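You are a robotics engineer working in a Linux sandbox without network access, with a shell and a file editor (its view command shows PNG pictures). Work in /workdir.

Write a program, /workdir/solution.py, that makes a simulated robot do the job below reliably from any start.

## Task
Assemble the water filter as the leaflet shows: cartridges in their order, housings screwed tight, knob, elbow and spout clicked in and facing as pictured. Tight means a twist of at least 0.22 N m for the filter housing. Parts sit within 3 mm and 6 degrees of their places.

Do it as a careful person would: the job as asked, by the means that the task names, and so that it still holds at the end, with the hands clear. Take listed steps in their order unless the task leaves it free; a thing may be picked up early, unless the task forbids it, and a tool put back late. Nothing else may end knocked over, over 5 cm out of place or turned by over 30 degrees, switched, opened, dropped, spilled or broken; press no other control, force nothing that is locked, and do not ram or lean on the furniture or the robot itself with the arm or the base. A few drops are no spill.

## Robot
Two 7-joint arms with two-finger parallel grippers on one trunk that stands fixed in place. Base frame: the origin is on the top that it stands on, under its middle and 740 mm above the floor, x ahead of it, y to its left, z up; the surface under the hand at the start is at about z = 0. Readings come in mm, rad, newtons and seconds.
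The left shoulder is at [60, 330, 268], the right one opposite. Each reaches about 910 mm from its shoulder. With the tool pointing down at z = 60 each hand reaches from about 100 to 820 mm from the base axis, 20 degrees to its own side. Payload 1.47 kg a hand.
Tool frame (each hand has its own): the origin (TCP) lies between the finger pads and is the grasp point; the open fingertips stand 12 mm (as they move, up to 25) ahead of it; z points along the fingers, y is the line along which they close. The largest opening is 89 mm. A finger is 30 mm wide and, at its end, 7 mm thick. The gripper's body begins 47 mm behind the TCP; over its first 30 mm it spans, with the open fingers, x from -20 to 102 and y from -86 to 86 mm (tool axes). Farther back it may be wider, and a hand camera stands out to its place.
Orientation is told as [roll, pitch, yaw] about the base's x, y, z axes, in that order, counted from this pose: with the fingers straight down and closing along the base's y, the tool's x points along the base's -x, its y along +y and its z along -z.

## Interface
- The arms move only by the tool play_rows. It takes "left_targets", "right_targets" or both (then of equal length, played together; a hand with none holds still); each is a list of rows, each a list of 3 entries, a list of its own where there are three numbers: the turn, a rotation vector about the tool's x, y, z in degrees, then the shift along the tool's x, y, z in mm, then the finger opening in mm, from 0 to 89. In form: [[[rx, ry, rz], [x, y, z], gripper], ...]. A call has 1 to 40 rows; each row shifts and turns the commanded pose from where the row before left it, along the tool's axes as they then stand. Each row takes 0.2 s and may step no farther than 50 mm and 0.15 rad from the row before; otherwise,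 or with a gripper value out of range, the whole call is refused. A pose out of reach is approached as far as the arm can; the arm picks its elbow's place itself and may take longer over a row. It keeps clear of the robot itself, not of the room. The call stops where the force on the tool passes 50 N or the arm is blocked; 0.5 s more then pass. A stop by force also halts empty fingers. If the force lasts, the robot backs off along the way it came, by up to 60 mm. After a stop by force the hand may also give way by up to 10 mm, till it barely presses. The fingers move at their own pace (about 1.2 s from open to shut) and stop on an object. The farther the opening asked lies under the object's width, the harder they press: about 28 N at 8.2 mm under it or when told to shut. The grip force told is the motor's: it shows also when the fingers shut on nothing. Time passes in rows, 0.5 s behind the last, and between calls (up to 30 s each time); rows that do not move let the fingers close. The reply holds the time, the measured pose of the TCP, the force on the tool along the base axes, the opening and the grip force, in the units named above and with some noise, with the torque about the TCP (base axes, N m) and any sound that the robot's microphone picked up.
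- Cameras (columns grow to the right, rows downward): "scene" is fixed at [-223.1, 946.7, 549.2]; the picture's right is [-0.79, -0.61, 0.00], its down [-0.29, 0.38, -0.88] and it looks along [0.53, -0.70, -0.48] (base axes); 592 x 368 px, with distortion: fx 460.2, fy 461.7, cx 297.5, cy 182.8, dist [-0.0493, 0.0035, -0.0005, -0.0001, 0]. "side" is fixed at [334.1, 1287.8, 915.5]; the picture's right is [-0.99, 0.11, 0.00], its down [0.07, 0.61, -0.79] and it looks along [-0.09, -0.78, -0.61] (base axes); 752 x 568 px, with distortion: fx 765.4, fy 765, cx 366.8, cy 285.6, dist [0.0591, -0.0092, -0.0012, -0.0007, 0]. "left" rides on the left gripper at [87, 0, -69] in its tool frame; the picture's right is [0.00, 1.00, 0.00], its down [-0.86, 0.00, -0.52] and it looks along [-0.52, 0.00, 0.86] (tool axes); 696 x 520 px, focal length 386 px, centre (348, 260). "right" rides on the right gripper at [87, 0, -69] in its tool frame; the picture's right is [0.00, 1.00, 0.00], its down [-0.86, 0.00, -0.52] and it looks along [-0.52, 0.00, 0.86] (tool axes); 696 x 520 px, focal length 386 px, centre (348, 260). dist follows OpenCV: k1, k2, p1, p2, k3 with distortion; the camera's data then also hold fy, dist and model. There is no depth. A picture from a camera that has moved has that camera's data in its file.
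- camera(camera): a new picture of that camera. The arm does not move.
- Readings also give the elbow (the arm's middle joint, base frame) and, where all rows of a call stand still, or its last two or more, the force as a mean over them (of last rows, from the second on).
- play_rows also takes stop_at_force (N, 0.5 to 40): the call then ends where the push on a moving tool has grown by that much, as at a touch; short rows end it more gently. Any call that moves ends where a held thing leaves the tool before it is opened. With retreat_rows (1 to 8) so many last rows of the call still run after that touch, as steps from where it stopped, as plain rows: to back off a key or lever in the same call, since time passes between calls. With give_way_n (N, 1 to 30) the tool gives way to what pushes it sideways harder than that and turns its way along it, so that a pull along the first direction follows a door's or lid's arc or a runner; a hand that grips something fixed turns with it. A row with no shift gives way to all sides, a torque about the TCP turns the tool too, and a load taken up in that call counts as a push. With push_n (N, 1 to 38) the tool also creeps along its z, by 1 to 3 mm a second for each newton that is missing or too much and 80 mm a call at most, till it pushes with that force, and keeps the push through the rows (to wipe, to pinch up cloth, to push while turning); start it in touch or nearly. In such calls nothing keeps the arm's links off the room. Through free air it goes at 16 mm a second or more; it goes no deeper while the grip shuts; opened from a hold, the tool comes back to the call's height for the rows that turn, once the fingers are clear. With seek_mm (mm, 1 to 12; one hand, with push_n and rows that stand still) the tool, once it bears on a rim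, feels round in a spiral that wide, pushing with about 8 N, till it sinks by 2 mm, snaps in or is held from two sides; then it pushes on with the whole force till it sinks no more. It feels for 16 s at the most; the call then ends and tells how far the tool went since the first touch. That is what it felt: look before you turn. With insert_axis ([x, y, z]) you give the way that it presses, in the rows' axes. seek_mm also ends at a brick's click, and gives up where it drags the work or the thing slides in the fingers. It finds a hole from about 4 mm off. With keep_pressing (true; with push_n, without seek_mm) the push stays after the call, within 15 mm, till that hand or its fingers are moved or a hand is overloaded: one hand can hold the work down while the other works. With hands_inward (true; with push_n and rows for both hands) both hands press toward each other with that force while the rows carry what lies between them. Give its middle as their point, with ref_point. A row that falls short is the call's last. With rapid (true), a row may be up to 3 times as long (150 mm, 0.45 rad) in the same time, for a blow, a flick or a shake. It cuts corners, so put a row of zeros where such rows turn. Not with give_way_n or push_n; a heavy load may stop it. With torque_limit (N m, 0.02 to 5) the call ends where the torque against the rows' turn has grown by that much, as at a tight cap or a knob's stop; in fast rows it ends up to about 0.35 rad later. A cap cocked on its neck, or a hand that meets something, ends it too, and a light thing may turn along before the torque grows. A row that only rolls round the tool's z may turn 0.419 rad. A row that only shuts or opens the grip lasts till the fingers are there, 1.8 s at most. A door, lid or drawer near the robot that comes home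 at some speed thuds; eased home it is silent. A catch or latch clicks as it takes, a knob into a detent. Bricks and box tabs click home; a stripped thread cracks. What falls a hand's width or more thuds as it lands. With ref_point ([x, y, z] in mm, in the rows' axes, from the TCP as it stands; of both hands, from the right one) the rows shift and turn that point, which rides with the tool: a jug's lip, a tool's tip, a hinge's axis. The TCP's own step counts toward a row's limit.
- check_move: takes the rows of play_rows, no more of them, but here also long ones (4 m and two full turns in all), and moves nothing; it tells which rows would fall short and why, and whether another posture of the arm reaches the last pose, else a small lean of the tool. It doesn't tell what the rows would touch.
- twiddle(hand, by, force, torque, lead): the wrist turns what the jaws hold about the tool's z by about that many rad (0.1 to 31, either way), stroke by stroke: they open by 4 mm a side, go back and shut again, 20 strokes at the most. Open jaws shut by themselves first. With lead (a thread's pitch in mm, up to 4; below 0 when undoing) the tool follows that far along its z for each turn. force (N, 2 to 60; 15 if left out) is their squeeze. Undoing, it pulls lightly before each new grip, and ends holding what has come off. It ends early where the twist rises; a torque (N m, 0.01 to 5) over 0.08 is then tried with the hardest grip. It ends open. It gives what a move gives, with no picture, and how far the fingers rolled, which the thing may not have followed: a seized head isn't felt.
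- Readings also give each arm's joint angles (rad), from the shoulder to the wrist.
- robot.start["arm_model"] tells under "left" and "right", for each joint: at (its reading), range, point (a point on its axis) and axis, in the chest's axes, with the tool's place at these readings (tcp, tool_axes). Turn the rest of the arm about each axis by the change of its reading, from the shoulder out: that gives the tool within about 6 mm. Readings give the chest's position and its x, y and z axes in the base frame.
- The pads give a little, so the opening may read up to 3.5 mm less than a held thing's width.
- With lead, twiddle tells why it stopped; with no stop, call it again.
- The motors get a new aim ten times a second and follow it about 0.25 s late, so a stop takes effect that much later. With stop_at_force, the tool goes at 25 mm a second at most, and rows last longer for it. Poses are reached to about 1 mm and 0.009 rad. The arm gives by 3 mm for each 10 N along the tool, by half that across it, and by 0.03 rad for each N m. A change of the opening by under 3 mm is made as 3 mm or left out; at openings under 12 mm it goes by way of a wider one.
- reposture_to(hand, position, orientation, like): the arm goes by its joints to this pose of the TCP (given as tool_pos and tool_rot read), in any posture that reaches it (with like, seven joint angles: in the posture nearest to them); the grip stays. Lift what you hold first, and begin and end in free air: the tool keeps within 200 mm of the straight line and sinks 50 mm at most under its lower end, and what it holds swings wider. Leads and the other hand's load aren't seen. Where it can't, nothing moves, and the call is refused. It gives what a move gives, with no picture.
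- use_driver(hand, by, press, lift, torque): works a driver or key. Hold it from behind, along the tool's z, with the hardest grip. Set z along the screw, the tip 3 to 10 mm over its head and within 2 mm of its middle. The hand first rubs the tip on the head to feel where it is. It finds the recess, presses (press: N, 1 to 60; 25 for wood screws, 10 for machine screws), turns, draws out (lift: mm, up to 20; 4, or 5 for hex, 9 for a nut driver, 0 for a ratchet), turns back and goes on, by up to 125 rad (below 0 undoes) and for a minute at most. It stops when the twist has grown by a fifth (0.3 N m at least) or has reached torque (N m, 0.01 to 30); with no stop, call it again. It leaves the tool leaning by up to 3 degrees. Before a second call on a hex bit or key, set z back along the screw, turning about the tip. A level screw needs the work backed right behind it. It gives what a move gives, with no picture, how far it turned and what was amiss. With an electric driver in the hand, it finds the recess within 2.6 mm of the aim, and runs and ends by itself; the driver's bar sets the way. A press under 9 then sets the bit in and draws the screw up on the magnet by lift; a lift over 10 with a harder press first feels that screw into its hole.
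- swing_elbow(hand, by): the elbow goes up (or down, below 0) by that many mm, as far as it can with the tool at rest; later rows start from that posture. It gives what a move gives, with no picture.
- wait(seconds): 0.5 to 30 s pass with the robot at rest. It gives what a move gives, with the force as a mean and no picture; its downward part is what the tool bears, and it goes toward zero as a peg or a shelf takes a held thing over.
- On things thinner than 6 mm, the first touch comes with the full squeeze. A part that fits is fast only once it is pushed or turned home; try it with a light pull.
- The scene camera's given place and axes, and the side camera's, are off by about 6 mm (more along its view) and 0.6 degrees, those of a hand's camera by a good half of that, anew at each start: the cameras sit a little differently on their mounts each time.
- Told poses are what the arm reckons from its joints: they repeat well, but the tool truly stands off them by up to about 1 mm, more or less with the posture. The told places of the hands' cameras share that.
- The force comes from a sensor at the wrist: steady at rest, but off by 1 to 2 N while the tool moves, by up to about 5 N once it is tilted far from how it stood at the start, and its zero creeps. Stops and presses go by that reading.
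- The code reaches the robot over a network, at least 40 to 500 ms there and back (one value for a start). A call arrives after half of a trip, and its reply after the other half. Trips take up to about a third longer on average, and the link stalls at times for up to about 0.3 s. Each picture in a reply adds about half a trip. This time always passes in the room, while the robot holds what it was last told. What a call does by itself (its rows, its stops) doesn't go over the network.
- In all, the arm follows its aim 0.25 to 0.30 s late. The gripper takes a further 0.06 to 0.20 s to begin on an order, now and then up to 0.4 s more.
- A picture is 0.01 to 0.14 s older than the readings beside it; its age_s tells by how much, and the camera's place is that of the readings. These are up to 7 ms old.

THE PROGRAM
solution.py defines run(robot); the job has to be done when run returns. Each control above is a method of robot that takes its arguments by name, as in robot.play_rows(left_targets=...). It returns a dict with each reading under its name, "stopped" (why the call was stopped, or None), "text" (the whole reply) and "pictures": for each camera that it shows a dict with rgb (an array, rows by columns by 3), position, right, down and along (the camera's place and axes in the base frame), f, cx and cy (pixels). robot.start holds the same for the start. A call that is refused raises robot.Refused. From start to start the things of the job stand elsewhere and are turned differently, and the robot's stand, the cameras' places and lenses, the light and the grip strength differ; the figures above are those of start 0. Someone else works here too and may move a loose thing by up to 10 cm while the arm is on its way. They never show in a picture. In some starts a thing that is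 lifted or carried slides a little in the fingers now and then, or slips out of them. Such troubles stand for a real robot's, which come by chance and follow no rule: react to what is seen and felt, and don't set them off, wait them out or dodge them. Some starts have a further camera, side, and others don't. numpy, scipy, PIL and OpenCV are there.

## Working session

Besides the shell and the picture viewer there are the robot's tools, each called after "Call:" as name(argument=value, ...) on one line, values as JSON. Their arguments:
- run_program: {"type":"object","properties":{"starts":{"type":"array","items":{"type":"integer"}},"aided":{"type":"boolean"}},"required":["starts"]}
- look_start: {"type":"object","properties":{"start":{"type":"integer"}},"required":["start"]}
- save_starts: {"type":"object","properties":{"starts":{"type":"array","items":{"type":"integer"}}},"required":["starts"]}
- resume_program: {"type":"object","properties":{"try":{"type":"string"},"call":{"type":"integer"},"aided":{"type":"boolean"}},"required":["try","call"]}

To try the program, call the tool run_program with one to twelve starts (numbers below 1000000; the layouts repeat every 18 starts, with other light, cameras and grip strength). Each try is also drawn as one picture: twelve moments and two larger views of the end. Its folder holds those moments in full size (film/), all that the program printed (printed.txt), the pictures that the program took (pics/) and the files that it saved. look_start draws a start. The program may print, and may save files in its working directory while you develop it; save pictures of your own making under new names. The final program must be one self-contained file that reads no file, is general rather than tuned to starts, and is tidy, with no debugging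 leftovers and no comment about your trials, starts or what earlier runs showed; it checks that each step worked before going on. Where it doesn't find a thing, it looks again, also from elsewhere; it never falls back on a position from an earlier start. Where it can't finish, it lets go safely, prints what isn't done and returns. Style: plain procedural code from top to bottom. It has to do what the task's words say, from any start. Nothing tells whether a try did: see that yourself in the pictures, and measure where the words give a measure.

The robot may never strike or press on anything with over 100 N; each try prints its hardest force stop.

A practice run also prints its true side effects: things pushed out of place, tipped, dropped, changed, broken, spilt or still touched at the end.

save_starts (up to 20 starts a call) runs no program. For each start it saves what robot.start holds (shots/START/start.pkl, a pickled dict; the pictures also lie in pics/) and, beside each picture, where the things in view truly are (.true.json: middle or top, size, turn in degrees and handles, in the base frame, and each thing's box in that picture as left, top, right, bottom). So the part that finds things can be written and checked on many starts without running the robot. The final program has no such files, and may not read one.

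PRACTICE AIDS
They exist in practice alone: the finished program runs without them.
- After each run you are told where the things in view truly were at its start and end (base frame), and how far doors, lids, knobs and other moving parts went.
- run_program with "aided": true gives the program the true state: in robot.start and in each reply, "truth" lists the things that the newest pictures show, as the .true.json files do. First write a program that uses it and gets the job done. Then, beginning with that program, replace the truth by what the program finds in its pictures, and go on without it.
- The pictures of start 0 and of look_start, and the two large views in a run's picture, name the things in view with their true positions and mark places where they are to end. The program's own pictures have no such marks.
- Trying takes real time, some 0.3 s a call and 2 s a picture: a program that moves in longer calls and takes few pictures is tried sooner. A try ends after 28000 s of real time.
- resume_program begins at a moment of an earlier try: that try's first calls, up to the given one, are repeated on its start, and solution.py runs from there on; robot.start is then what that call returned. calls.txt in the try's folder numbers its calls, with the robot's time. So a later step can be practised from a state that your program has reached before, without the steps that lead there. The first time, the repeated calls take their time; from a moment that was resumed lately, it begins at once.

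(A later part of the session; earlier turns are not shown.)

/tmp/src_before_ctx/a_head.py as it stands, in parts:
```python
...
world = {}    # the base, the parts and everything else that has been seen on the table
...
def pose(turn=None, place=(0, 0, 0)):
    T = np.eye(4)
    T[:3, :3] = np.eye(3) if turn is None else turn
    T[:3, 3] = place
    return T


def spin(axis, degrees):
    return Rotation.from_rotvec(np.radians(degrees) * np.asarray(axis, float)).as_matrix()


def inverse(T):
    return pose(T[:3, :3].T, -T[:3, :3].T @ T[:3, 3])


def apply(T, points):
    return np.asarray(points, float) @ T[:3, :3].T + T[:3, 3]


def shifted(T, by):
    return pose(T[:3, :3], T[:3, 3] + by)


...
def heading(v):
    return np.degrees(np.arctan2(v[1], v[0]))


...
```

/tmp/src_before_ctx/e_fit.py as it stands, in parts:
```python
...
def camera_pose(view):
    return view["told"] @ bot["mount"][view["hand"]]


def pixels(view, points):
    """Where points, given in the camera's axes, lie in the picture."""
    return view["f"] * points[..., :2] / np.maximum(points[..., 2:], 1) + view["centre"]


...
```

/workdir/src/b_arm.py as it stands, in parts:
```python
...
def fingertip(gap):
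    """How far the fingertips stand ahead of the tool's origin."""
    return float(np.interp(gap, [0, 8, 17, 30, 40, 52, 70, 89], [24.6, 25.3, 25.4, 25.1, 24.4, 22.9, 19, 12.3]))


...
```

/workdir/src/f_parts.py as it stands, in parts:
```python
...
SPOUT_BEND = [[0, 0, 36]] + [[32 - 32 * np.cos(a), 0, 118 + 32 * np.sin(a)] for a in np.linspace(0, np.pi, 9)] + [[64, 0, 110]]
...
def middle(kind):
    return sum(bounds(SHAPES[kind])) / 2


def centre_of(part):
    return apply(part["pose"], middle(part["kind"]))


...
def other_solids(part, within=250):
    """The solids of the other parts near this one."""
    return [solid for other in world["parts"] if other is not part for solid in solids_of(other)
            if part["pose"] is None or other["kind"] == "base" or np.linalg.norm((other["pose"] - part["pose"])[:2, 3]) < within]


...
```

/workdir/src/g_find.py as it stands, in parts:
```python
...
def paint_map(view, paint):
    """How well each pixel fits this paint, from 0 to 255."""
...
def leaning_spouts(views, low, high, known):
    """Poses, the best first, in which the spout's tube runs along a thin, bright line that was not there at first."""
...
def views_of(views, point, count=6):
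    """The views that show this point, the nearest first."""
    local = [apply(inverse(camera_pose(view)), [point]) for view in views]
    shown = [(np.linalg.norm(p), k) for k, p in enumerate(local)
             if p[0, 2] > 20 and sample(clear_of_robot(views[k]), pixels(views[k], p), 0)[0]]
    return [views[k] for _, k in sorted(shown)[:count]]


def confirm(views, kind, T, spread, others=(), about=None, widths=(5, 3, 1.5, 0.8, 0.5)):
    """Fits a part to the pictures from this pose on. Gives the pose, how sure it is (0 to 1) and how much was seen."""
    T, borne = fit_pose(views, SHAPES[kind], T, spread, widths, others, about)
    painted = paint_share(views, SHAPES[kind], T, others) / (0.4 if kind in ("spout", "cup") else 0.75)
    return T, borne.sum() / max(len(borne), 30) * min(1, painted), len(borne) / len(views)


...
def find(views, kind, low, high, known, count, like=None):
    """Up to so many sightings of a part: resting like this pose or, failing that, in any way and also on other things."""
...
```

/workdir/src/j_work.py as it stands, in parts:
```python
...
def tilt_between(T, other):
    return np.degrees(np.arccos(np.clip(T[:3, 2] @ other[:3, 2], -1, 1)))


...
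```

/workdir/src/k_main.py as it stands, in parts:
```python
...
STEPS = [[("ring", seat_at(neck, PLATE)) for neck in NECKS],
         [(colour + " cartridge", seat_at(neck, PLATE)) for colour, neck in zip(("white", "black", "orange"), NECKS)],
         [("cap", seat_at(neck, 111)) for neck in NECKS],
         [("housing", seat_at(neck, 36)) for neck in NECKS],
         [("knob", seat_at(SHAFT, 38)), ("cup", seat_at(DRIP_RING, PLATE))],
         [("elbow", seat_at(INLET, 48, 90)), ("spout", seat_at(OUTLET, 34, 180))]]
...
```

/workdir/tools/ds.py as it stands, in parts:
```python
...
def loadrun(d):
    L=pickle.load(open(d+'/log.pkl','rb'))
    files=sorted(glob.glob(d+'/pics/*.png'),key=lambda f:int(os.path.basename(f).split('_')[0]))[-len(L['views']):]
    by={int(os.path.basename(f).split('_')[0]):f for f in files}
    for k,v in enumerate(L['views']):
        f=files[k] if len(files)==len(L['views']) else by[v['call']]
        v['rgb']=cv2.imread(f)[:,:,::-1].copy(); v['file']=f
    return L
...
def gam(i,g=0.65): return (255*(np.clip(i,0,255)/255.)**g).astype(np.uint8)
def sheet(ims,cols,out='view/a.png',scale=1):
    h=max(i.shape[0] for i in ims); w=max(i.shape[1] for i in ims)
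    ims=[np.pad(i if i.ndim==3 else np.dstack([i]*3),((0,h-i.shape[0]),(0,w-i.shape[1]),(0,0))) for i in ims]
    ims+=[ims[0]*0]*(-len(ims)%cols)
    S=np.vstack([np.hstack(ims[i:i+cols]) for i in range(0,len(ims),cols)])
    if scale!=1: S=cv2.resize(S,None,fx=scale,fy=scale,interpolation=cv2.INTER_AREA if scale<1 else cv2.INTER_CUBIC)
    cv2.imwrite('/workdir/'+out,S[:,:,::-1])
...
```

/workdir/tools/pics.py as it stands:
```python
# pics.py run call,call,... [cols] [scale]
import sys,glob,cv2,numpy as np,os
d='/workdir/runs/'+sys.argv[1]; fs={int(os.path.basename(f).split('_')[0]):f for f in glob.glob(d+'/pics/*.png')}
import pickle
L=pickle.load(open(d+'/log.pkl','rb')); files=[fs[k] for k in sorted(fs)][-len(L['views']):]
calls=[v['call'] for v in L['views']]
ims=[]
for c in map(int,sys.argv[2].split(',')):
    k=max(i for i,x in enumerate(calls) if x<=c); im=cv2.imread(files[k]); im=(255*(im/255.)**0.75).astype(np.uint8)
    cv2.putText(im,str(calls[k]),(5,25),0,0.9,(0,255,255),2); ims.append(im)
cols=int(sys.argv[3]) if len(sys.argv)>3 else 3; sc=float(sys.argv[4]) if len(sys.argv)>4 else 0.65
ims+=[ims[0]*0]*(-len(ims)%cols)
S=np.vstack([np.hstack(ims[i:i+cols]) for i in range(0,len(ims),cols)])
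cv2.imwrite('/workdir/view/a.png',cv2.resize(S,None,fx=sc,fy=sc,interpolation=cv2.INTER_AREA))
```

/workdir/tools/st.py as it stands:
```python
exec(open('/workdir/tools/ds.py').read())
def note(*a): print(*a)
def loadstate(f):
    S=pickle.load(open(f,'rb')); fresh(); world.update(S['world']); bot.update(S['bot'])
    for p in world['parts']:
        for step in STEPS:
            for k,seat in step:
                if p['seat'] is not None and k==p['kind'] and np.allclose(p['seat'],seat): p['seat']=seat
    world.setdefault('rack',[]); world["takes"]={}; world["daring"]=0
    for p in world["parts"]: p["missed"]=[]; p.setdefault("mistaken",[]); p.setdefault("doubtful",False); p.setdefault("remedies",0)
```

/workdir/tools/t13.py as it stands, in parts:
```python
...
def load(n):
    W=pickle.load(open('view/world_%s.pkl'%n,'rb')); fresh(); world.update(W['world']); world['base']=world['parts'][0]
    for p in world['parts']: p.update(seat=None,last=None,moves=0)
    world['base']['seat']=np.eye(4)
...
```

```bash
cd /workdir; python tools/pics.py 040_start145 215,221,224,227,230,234 3 0.7; cat tools/ds.py; echo ----; cat tools/t53.py | head -40; echo ---; cat tools/t52.py | head -40
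```

```text
import sys,glob,pickle,time,os,json
import numpy as np
np.set_printoptions(precision=2,suppress=True,linewidth=200)
for f in sorted(glob.glob('/workdir/src/[a-z]_*.py')): exec(compile(open(f).read(),f,'exec'))
def loadrun(d):
    L=pickle.load(open(d+'/log.pkl','rb'))
    files=sorted(glob.glob(d+'/pics/*.png'),key=lambda f:int(os.path.basename(f).split('_')[0]))[-len(L['views']):]
    by={int(os.path.basename(f).split('_')[0]):f for f in files}
    for k,v in enumerate(L['views']):
        f=files[k] if len(files)==len(L['views']) else by[v['call']]
        v['rgb']=cv2.imread(f)[:,:,::-1].copy(); v['file']=f
    return L
TPL={}
def fresh():
    bot.update(held={h:None for h in HANDS},grip={h:89 for h in HANDS},cast={},mount={h:np.eye(4) for h in HANDS},shoulder={'left':np.array([60,330,267.9]),'right':np.array([60,-330,267.9])},
      reading={'left_joint angles':PARKED,'right_joint angles':PARKED,'left_finger_gap':89,'right_finger_gap':89})
    world.clear(); world.update(parts=[],templates=TPL,chance=np.random.default_rng(0),unrest=0,fixed=stand_solids(),walls=np.array([[-400.0,-560],[680,560]]))
def gam(i,g=0.65): return (255*(np.clip(i,0,255)/255.)**g).astype(np.uint8)
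def sheet(ims,cols,out='view/a.png',scale=1):
    h=max(i.shape[0] for i in ims); w=max(i.shape[1] for i in ims)
    ims=[np.pad(i if i.ndim==3 else np.dstack([i]*3),((0,h-i.shape[0]),(0,w-i.shape[1]),(0,0))) for i in ims]
    ims+=[ims[0]*0]*(-len(ims)%cols)
    S=np.vstack([np.hstack(ims[i:i+cols]) for i in range(0,len(ims),cols)])
    if scale!=1: S=cv2.resize(S,None,fx=scale,fy=scale,interpolation=cv2.INTER_AREA if scale<1 else cv2.INTER_CUBIC)
    cv2.imwrite('/workdir/'+out,S[:,:,::-1])
RUNS=['/workdir/runs/013_start0']+sorted(glob.glob('/workdir/runs/015_start*'),key=lambda s:int(s.split('start')[-1]))
def truth0(L):
    T={}
    for v in L['views']:
        if v['tag'] in('survey','cal'):
            for t in v['truth']: T[(t['name'],tuple(np.round(np.array(t['centre'])/4)))]=t
    out=[]
    for t in T.values():
        if not any(o['name']==t['name'] and np.linalg.norm(np.subtract(o['centre'],t['centre']))<5 for o in out): out.append(t)
    return out
def draw(v,solids,T,others=(),box=None,scale=2,width=1.5,im=None,col=None):
    C=inverse(camera_pose(v))@T
    P,pl,ac,st=find_edges(v,solids,C,others,width); uv=pixels(v,apply(C,P))
    if im is None:
        im=gam(v['rgb']); im=np.where(clear_of_robot(v)[...,None],im,im//2+np.array([0,40,40],np.uint8)).astype(np.uint8)
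        im=cv2.resize(im,None,fx=scale,fy=scale,interpolation=cv2.INTER_CUBIC)
    for q,p,s in zip(uv,pl,st):
        good=np.linalg.norm(q-p)<0.9 and s>0.025
        cv2.circle(im,tuple((((q+.5)*scale-.5)*16).astype(int).tolist()),12,col or((0,255,0) if good else (255,0,0)),-1,cv2.LINE_AA,4)
    if box:
        c=(uv.mean(0) if len(uv) else pixels(v,C[:3,3]))*scale; im=cv2.getRectSubPix(im,(box,box),(float(c[0]),float(c[1])))
    return im
KIND={'sealing ring':'ring','sediment cartridge':'white cartridge','carbon cartridge':'black cartridge','mineral cartridge':'orange cartridge','cartridge cap':'cap','filter housing':'housing','drip cup':'cup','inlet elbow':'elbow','filter spout':'spout','filter base':'base'}
def tposes(t):
    k=KIND[t['name']]; c=np.array(t['centre'],float); y=t['yaw']; z0=t['foot_top_z'][0]
    if k=='base': return [pose(spin(Z,y+90),[*c[:2],0])]
    if k=='spout': R=spin(Z,y-90); return [pose(R,[*(c-30*R[:,0])[:2],10])]
    if k=='elbow':
        out=[]
        for s in (1,-1):
          for f in (0,180):
            x=spin(Z,y+f)@X; z=s*np.cross(Z,x); R=np.c_[x,np.cross(z,x),z]; out.append(pose(R,c+[0,0,.3]-R@[8.75,0,6.25]))
        return out
    if t['tilt']>60:
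        R=spin(Z,y)@spin(Y,90); return [pose(R,[*(c-R[:,2]*t['size'][2]/2)[:2],{'housing':25.5}.get(k,15.6)])]
    return [pose(None,[*c[:2],11 if k=='ring' else 0])]
def setcal(d):
    x,B=pickle.load(open('/workdir/view/cal.pkl','rb'))[d]
    for k,h in enumerate(HANDS): bot['mount'][h]=small_move(x[6*k:6*k+6])
    return B
----
# t53.py run state kind x y from to: set the part's pose from the views, then plan
import sys; A=sys.argv[1:]; sys.argv[1:]=['lib']
exec(open('/workdir/tools/t50.py').read())
d='/workdir/runs/'+A[0]; kind=A[2]; at=np.array([float(A[3]),float(A[4]),13])
L=loadrun(d); views=[v for v in L['views'] if int(A[5])<=v['call']<=int(A[6])]
loadstate(d+'/state_%s.pkl'%A[1]); world['in doubt']=False
if len(A)>7: exec(A[7])
p=min([p for p in loose_parts() if p['kind']==kind],key=lambda p:np.linalg.norm(centre_of(p)-at))
s,T=find(views,kind,at[:2]-100,at[:2]+100,other_solids(p,9999),1)[0]; p['pose']=T; print(s,centre_of(p),T[2,:3].round(2))
pickle.dump({'world':{k:v for k,v in world.items() if k!='templates'},'bot':bot},open('/tmp/stuck0.pkl','wb'))
MOST_TROUBLES=3; assemble(); print(OUT)
---
# t52.py run state kind x y from to: what find() makes of the views between two calls
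exec(open('/workdir/tools/st.py').read())
d='/workdir/runs/'+sys.argv[1]; kind=sys.argv[3]; at=np.array([float(sys.argv[4]),float(sys.argv[5]),13])
L=loadrun(d); views=[v for v in L['views'] if int(sys.argv[6])<=v['call']<=int(sys.argv[7])]; old=[v for v in L['views'] if v['tag']=='survey']
loadstate(d+'/state_%s.pkl'%sys.argv[2])
known=[s for p in world['parts'] if p['kind']!=kind or p['seat'] is not None for s in solids_of(p)]
found=find(views,kind,at[:2]-220,at[:2]+220,known,4)
for s,T in found:
    c=apply(T,middle(kind)); print('%.2f'%s,c.round(),'up %.2f'%T[2,2],'paint %.2f'%paint_share(views_of(views,c),SHAPES[kind],T),'before %.2f'%paint_share(views_of(old,c),SHAPES[kind],T))
if found:
    T=min(found,key=lambda f:np.linalg.norm(apply(f[1],middle(kind))-at))[1]
    if np.linalg.norm((apply(T,middle(kind))-at)[:2])<40: at=apply(T,middle(kind))
    else: T=None
else: T=None
ims=[]; R=int(sys.argv[8]) if len(sys.argv)>8 else 30
for v in views:
    p=apply(inverse(camera_pose(v)),[at]); u=pixels(v,p)[0].round().astype(int)
    if p[0,2]>20 and 0<u[0]<696 and 0<u[1]<520:
        k=200/(2*R); crop=lambda x: cv2.resize(np.pad(x,((R,R),(R,R),(0,0)))[u[1]:u[1]+2*R,u[0]:u[0]+2*R],(200,200),interpolation=cv2.INTER_CUBIC)
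        im=crop(gam(v['rgb'])); pm=crop(np.dstack([paint_map(v,SHAPES[kind][-1 if kind=='spout' else 0][3])]*3))
        if T is not None:
            C=inverse(camera_pose(v))@T; eye=inverse(C)[:3,3]; pts,_=edges_of(SHAPES[kind],eye,2); pts=pts[~hidden(eye,pts,SHAPES[kind])]
            for q in (pixels(v,apply(C,pts))-u+R+.5)*k: cv2.circle(pm,tuple(q.astype(int)),1,(255,0,0),-1); cv2.circle(im,tuple(q.astype(int)),0,(0,255,0),-1)
        ims.append(np.vstack([im,pm]))
sheet(ims[:7],7,scale=1)
```

View /workdir/view/a.png

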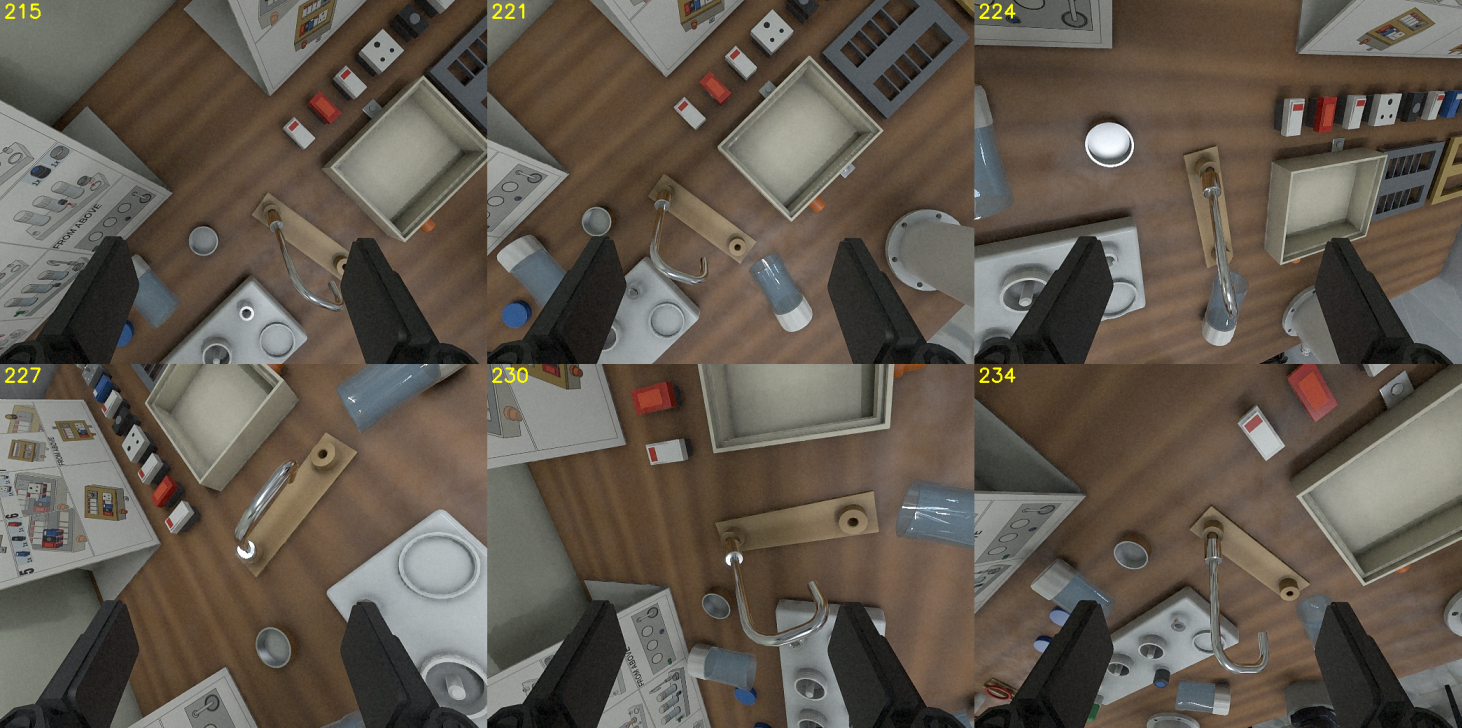

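```bash
cd /workdir; cat > /tmp/q.py <<'E'
import pickle,sys
L=pickle.load(open('/workdir/runs/%s/log.pkl'%sys.argv[1],'rb'))
last=None
for v in L['views']:
    for t in v['truth']:
        if t['name']=='filter spout':
            s=str({k:t[k] for k in t if k not in('name','box','handles')})
            if s!=last: print(v['call'],s[:230]); last=s
E
python /tmp/q.py 040_start145; echo; python /tmp/q.py 040_start148; grep -v '^ *$' runs/040_start145/printed.txt | awk '/MOVE spout/{f=1} f' | head -8 | cut -c1-150
```

```text
5 {'centre': [379.0, -109.0, 88.0], 'size': [21.0, 81.0, 155.0], 'yaw': -81.0, 'tilt': 0, 'foot_top_z': [10.0, 165.0]}
203 {'centre': [351.0, -94.0, 77.0], 'size': [21.0, 81.0, 155.0], 'yaw': -79.0, 'tilt': 29, 'foot_top_z': [-9.0, 162.0]}
334 {'centre': [347.0, -94.0, 73.0], 'size': [21.0, 81.0, 155.0], 'yaw': -80.0, 'tilt': 33, 'foot_top_z': [-12.0, 158.0]}

4 {'centre': [288.0, -452.0, 88.0], 'size': [21.0, 81.0, 155.0], 'yaw': -94.0, 'tilt': 0, 'foot_top_z': [10.0, 165.0]}
179 {'centre': [244.0, -488.0, 23.0], 'size': [21.0, 81.0, 155.0], 'yaw': -62.0, 'tilt': 75, 'foot_top_z': [-34.0, 80.0]}
#186 t306 == MOVE spout left seat 0.55 lean 1>0 [379.6 -108.3 87.8] -> [337.0 21.2 35.4]
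#189 t310 look_again spout 1 0.66 [0.3 -1.0 0.0] 0.30
#193 t321 grip spout 10.00 [0.1 0.3 -0.5]
#199 t329 DROP spout
the spout slipped out of the left hand
#212 t348 seated? elbow 4 0.73 [0.0 0.3 -0.0] 0.21 0.69
#212 t348 seated? knob 4 0.49 [0.0 0.1 0.3] 0.13 0.01
#212 t348 seated? spout 4 0.30 [58.4 5.3 0.1] 0.20 -168.43
```

```bash
cd /workdir; python tools/pics.py 040_start148 191,197,200,203,206,210 3 0.6
```

```text
(no output)
```

View /workdir/view/a.png

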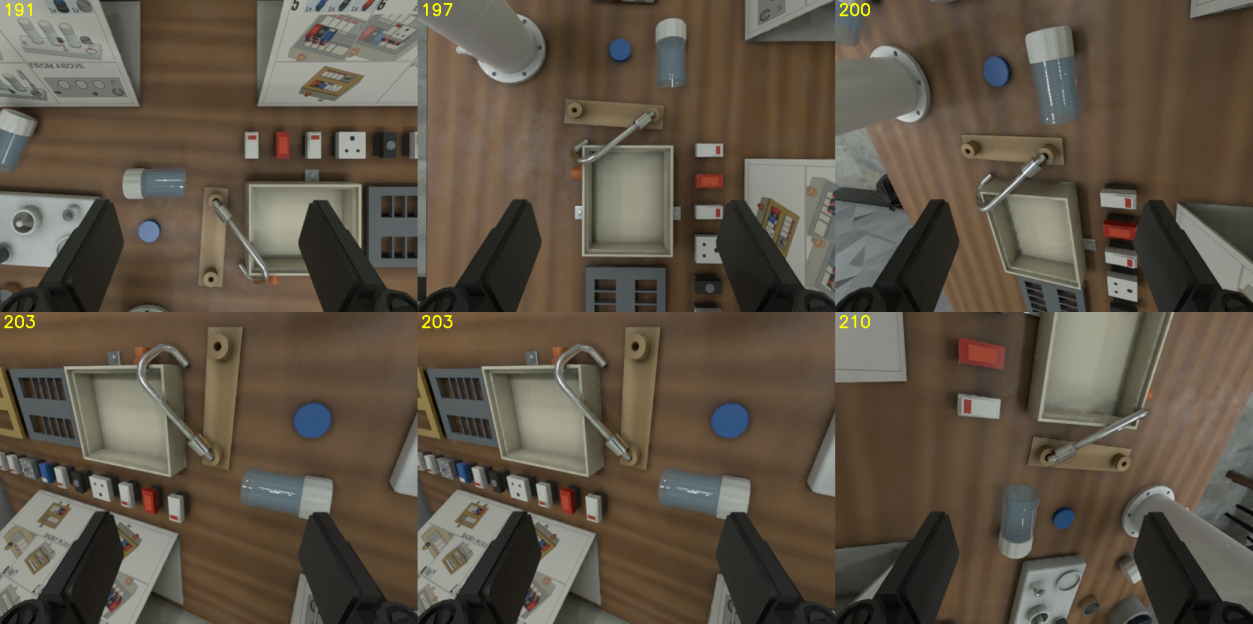

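```bash
cd /workdir; cat > tools/t55.py <<'E'
# t55.py run:state:from:to:x:y:z ...: the spout finder on the views of a search
exec(open('/workdir/tools/st.py').read())
def note(*a): pass
CASES=[a for a in sys.argv[1:] if a[0]!='-']
ims=[]
for a in CASES:
    r,st,c0,c1,x,y,z=a.split(':'); d='/workdir/runs/'+r; at=np.array([x,y,z],float)
    L=loadrun(d); views=[v for v in L['views'] if int(c0)<=v['call']<=int(c1)]
    loadstate(d+'/state_%s.pkl'%st); world['first views']=[v for v in L['views'] if v['tag']=='survey']
    p=[p for p in world['parts'] if p['kind']=='spout'][0]; last=centre_of(p)[:2]; p['pose']=None
    known=other_solids(p); t=time.time()
    if '-l' in sys.argv:
        cands=leaning_spouts(views,last-220,last+220,known+world['fixed'])[:10]
        for T in cands:
            c=apply(T,middle('spout')); near=views_of(views,c)
            F,s,n=confirm(near,'spout',T,[3,3,3,8,8,8],known)
            print('  cand',c.round(),T[2,:3].round(2),'-> %.2f'%s,apply(F,middle('spout')).round(),F[2,:3].round(2),len(near))
        show=cands[0]
    found=find(views,'spout',last-220,last+220,known,4)
    print(a,len(views),'%.0fs'%(time.time()-t),[('%.2f'%s,int(np.linalg.norm(apply(T,middle('spout'))-at))) for s,T in found],flush=True)
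    if '-l' not in sys.argv: show=found[0][1] if found else None
    if show is not None:
        for v in views_of(views,at,4):
            u=pixels(v,apply(inverse(camera_pose(v)),[at]))[0]
            im=gam(v['rgb']).copy(); pm=np.dstack([cv2.morphologyEx(paint_map(v,"chrome"),cv2.MORPH_TOPHAT,np.ones((29,29)))]*3)
            C=inverse(camera_pose(v))@show
            for q in pixels(v,apply(C,np.vstack([np.arange(0,118,6)[:,None]*Z,SPOUT_BEND]))): cv2.circle(im,tuple(q.round().astype(int).tolist()),1,(255,0,0),-1)
            ims+=[cv2.getRectSubPix(i,(340,340),(float(u[0]),float(u[1]))) for i in (im,pm)]
if ims: sheet(ims,4,scale=0.9)
E
python tools/t55.py 040_start145:186:213:234:351:-94:77 -l > /tmp/a1.txt; cat /tmp/a1.txt; cp view/a.png view/b.png; python tools/t55.py 040_start148:$(ls runs/040_start148 | grep state | sed 's/[^0-9]//g' | sort -n | awk '$1<179' | tail -1):189:210:244:-488:23 -l
```

```text
  cand [ 467. -308.  208.] [0.02 0.   1.  ] -> 0.37 [ 467. -308.  208.] [0.03 0.03 1.  ] 2
  cand [ 465. -341.  205.] [0.69 0.03 0.72] -> 0.44 [ 464. -341.  204.] [0.68 0.03 0.74] 1
  cand [ 469. -307.  195.] [0.01 0.03 1.  ] -> 0.34 [ 469. -307.  195.] [-0.01  0.03  1.  ] 2
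  cand [ 464. -303.  213.] [-0.12 -0.09  0.99] -> 0.34 [ 464. -302.  212.] [-0.12 -0.12  0.99] 2
  cand [ 468. -313.  192.] [-0.02 -0.04  1.  ] -> 0.45 [ 469. -313.  192.] [-0.05 -0.05  1.  ] 2
  cand [ 466. -346.  197.] [0.71 0.01 0.71] -> 0.47 [ 466. -346.  197.] [0.71 0.01 0.7 ] 1
  cand [ 469. -317.  189.] [-0.12 -0.15  0.98] -> 0.42 [ 469. -317.  188.] [-0.13 -0.17  0.98] 2
  cand [ 467. -413.   55.] [0.98 0.07 0.21] -> 0.46 [ 467. -413.   53.] [0.97 0.09 0.21] 4
  cand [ 467. -310.  186.] [0.06 0.01 1.  ] -> 0.23 [ 468. -309.  186.] [0.05 0.01 1.  ] 2
  cand [ 469. -319.  170.] [-0.17 -0.14  0.98] -> 0.44 [ 468. -318.  170.] [-0.18 -0.14  0.97] 2
040_start145:186:213:234:351:-94:77 7 25s [('0.50', 284), ('0.47', 329), ('0.46', 281), ('0.46', 340)]
  cand [ 208. -631.   15.] [-0.98  0.2   0.02] -> 0.38 [ 205. -632.   15.] [-0.98  0.2   0.08] 4
  cand [ 204. -639.   14.] [-1.    0.07  0.02] -> 0.37 [ 202. -640.    9.] [-1.    0.09  0.  ] 4
  cand [ 201. -608.   14.] [-1.   -0.02  0.03] -> 0.37 [ 199. -609.   14.] [-1.   -0.02  0.07] 5
  cand [ 208. -634.    8.] [-1.   -0.03 -0.01] -> 0.42 [ 210. -633.   12.] [-1.    0.03  0.01] 4
  cand [ 222. -639.   21.] [-0.78  0.63  0.01] -> 0.43 [ 223. -638.   20.] [-0.8   0.6  -0.01] 4
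  cand [ 199. -643.   10.] [-0.96 -0.28  0.02] -> 0.51 [ 199. -644.    9.] [-0.98 -0.21 -0.  ] 4
  cand [ 245. -486.   24.] [-0.74 -0.63  0.23] -> 0.60 [ 244. -489.   23.] [-0.8  -0.55  0.25] 6
  cand [ 198. -626.   22.] [-0.94 -0.34  0.08] -> 0.30 [ 199. -626.   20.] [-0.94 -0.32  0.07] 4
  cand [ 219. -653.   10.] [-0.93  0.38  0.01] -> 0.36 [ 217. -655.   11.] [-0.93  0.37 -0.01] 3
  cand [ 221. -615.   65.] [ 0.75  0.66 -0.  ] -> 0.40 [ 218. -616.   60.] [ 0.78  0.62 -0.01] 4
040_start148:161:189:210:244:-488:23 7 18s [('0.60', 1), ('0.51', 163), ('0.45', 169), ('0.40', 248)]
```

View /workdir/view/b.png

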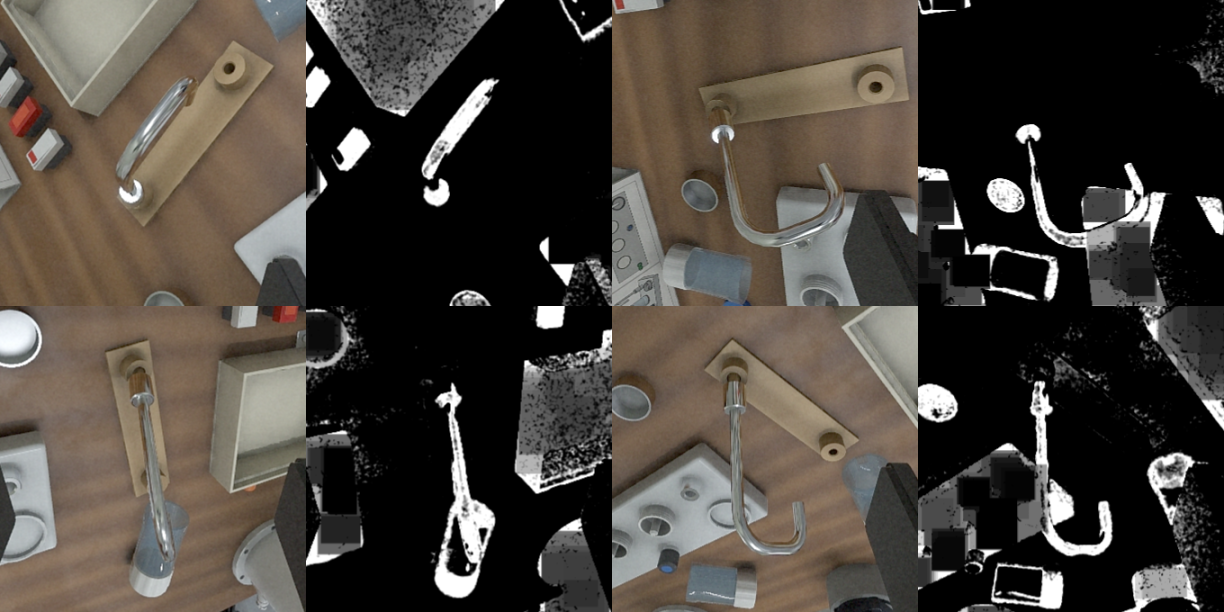

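View /workdir/view/a.png

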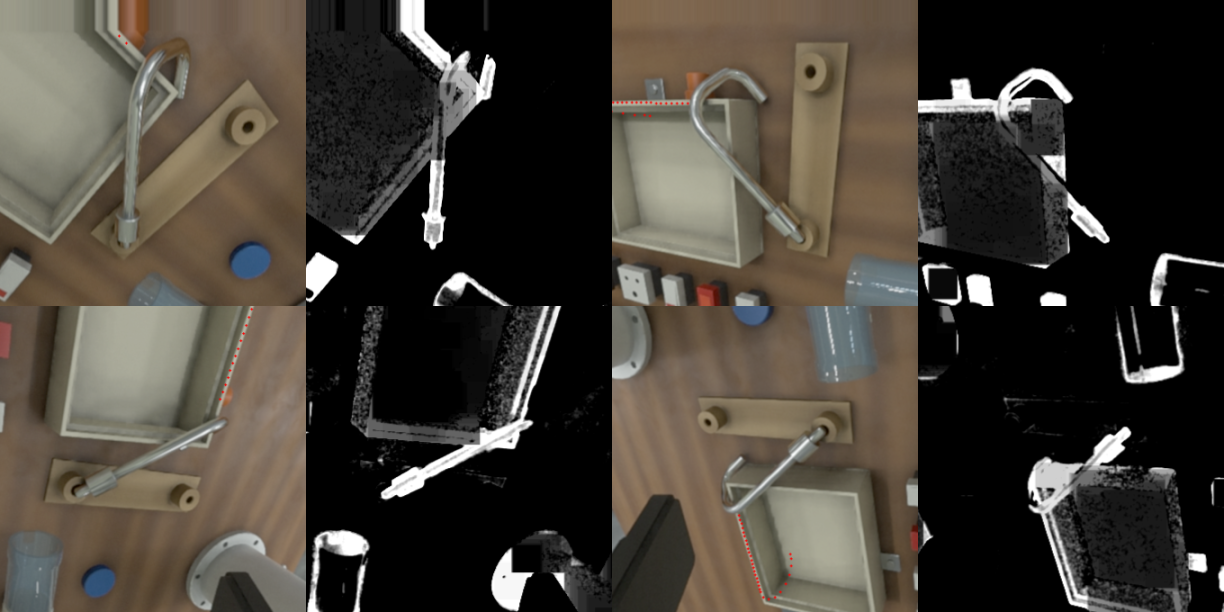

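```bash
cd /workdir; python tools/pics.py 040_start140 231,241,244,396 4 0.55; cp view/a.png view/b.png;  python tools/pics.py 040_start143 426,429,461,469 4 0.55; cp view/a.png view/c.png; python tools/pics.py 040_start154 293,336,341,390 4 0.55; python - <<'E'
import cv2,numpy as np
cv2.imwrite('/workdir/view/a.png',np.vstack([cv2.imread('/workdir/view/%s.png'%k) for k in 'bca']))
E
python /tmp/q.py 040_start140; python /tmp/q.py 040_start143 | head -12
```

```text
4 {'centre': [351.0, -353.0, 88.0], 'size': [21.0, 81.0, 155.0], 'yaw': -91.0, 'tilt': 0, 'foot_top_z': [10.0, 165.0]}
186 {'centre': [322.0, -323.0, 21.0], 'size': [21.0, 81.0, 155.0], 'yaw': 86.0, 'tilt': 90, 'foot_top_z': [-3.0, 45.0]}
241 {'centre': [359.0, -134.0, 197.0], 'size': [21.0, 81.0, 155.0], 'yaw': 109.0, 'tilt': 1, 'foot_top_z': [119.0, 275.0]}
244 {'centre': [358.0, -131.0, 137.0], 'size': [21.0, 81.0, 155.0], 'yaw': 109.0, 'tilt': 5, 'foot_top_z': [58.0, 217.0]}
396 {'centre': [321.0, -322.0, 141.0], 'size': [21.0, 81.0, 155.0], 'yaw': 87.0, 'tilt': 91, 'foot_top_z': [116.0, 165.0]}
407 {'centre': [317.0, -322.0, 20.0], 'size': [21.0, 81.0, 155.0], 'yaw': 83.0, 'tilt': 90, 'foot_top_z': [-3.0, 44.0]}
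5 {'centre': [399.0, -199.0, 88.0], 'size': [21.0, 81.0, 155.0], 'yaw': -97.0, 'tilt': 0, 'foot_top_z': [10.0, 165.0]}
226 {'centre': [327.0, -220.0, 19.0], 'size': [21.0, 81.0, 155.0], 'yaw': -91.0, 'tilt': 72, 'foot_top_z': [-37.0, 74.0]}
426 {'centre': [303.0, -2.0, 195.0], 'size': [21.0, 81.0, 155.0], 'yaw': -73.0, 'tilt': 2, 'foot_top_z': [116.0, 274.0]}
429 {'centre': [301.0, -1.0, 137.0], 'size': [21.0, 81.0, 155.0], 'yaw': -73.0, 'tilt': 2, 'foot_top_z': [58.0, 216.0]}
449 {'centre': [302.0, 0.0, 113.0], 'size': [21.0, 81.0, 155.0], 'yaw': -77.0, 'tilt': 0, 'foot_top_z': [35.0, 191.0]}
469 {'centre': [297.0, 7.0, 187.0], 'size': [21.0, 81.0, 155.0], 'yaw': -89.0, 'tilt': 8, 'foot_top_z': [104.0, 269.0]}
472 {'centre': [297.0, 7.0, 135.0], 'size': [21.0, 81.0, 155.0], 'yaw': -90.0, 'tilt': 8, 'foot_top_z': [52.0, 218.0]}
547 {'centre': [269.0, -6.0, 25.0], 'size': [21.0, 81.0, 155.0], 'yaw': -74.0, 'tilt': 90, 'foot_top_z': [-7.0, 57.0]}
595 {'centre': [311.0, -15.0, 197.0], 'size': [21.0, 81.0, 155.0], 'yaw': -42.0, 'tilt': 1, 'foot_top_z': [118.0, 275.0]}
602 {'centre': [212.0, -20.0, 129.0], 'size': [21.0, 81.0, 155.0], 'yaw': -76.0, 'tilt': 89, 'foot_top_z': [95.0, 163.0]}
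614 {'centre': [269.0, -7.0, 25.0], 'size': [21.0, 81.0, 155.0], 'yaw': -74.0, 'tilt': 90, 'foot_top_z': [-7.0, 57.0]}
```

View /workdir/view/a.png

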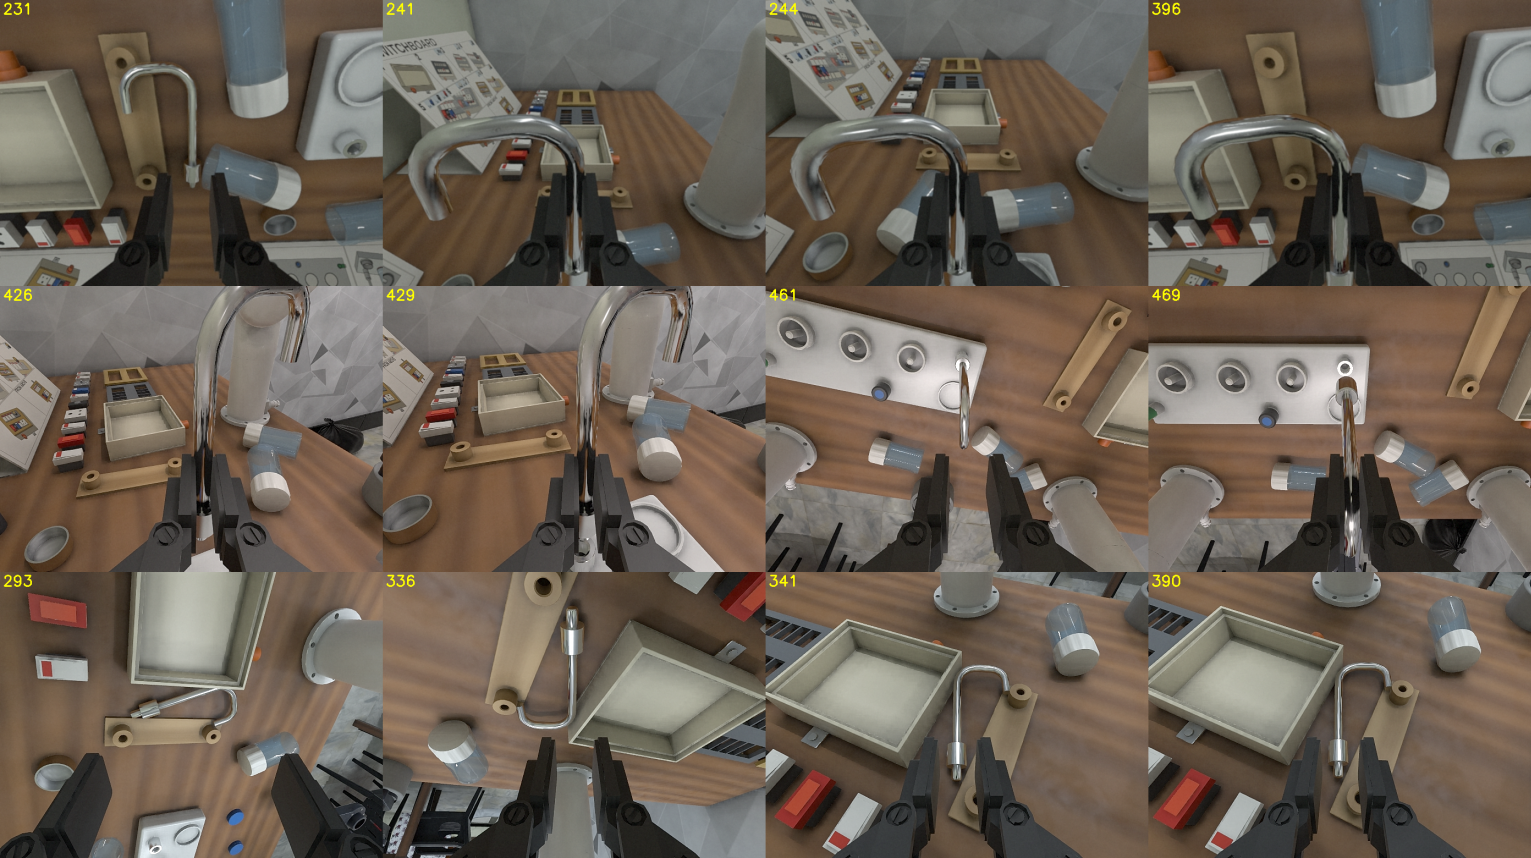

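```bash
cd /workdir; cat > /tmp/q2.py <<'E'
exec(open('/workdir/tools/st.py').read())
d='/workdir/runs/040_start143'; L=loadrun(d); V={v['call']:v for v in L['views']}
loadstate(d+'/state_458.pkl')
T=shifted(world['base']['pose']@STEPS[5][1][1],Z)
tool=shifted(V[472]['tool'],-(7.9+26)*Z); in_hand=inverse(tool)@T
for c in (469,472):
    view=V[c]; was=view['tool']@in_hand
    pinch = pose(spin(Z, heading(view["tool"][:3, 1]) - 90), apply(view["tool"], (fingertip(10.2) - 4) * Z))
    tr=[t for t in view['truth'] if t['name']=='filter spout'][0]; print(c,tr['centre'],tr['tilt'],'was',apply(was,middle('spout')))
    R=[]
    for tip in range(-16,17,4):
        for drop in (0,4,8,12):
            start = shifted(pinch @ pose(spin(Y, tip)) @ inverse(pinch) @ was, -drop * Z)
            F,s,n=confirm([view],'spout',start,[0.7,0.4,1,0.7,2,1],about=pinch,widths=(3,1.5,0.8,0.5,0.4))
            R.append((round(s,2),int(n),tip,drop,round(tilt_between(F,np.eye(4)),1),(apply(F,middle('spout'))-tr['centre']).round(1)))
    for r in sorted(R,key=lambda r:-r[0])[:8]: print('  ',*r)
E
python /tmp/q2.py; grep -h "in hand spout" runs/03[3-9]*/printed.txt runs/040*/printed.txt | awk '{print $6,$7,$8,$9,$10,$11,$12,$13}' | head -90 | column -c 200
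```

```text
469 [297.0, 7.0, 187.0] 8 was [301.15   8.55 198.85]
   0.68 151 4 0 2.9 [ 6.7  1.  10.9]
   0.67 152 0 8 0.2 [4.4 1.1 3.7]
   0.66 152 4 4 2.3 [6.1 1.  7.2]
   0.62 149 -4 0 3.1 [ 1.9  0.8 12.9]
   0.62 150 -4 8 4.5 [0.7 0.8 5.6]
   0.61 154 0 12 0.4 [ 4.8  1.2 -0.4]
   0.6 146 -16 8 17.5 [-9.2  0.7 12.5]
   0.6 153 0 4 0.7 [5.1 1.2 7.2]
472 [297.0, 7.0, 135.0] 8 was [301.4    7.58 146.54]
   0.79 149 4 0 2.4 [ 6.3  0.2 10.8]
   0.76 153 0 4 1.2 [5.5 0.1 7.3]
   0.7 153 -4 12 3.2 [ 2.1 -0.2  0.8]
   0.69 151 -4 8 4.2 [ 0.9 -0.1  5.2]
   0.68 149 -4 0 3.0 [ 2.1 -0.1 12.7]
   0.68 149 0 0 1.2 [ 5.4  0.2 11.2]
   0.64 151 -4 4 3.7 [ 1.5 -0.1  9. ]
   0.64 153 0 8 0.3 [4.5 0.2 3.5]bash: column: command not found
```

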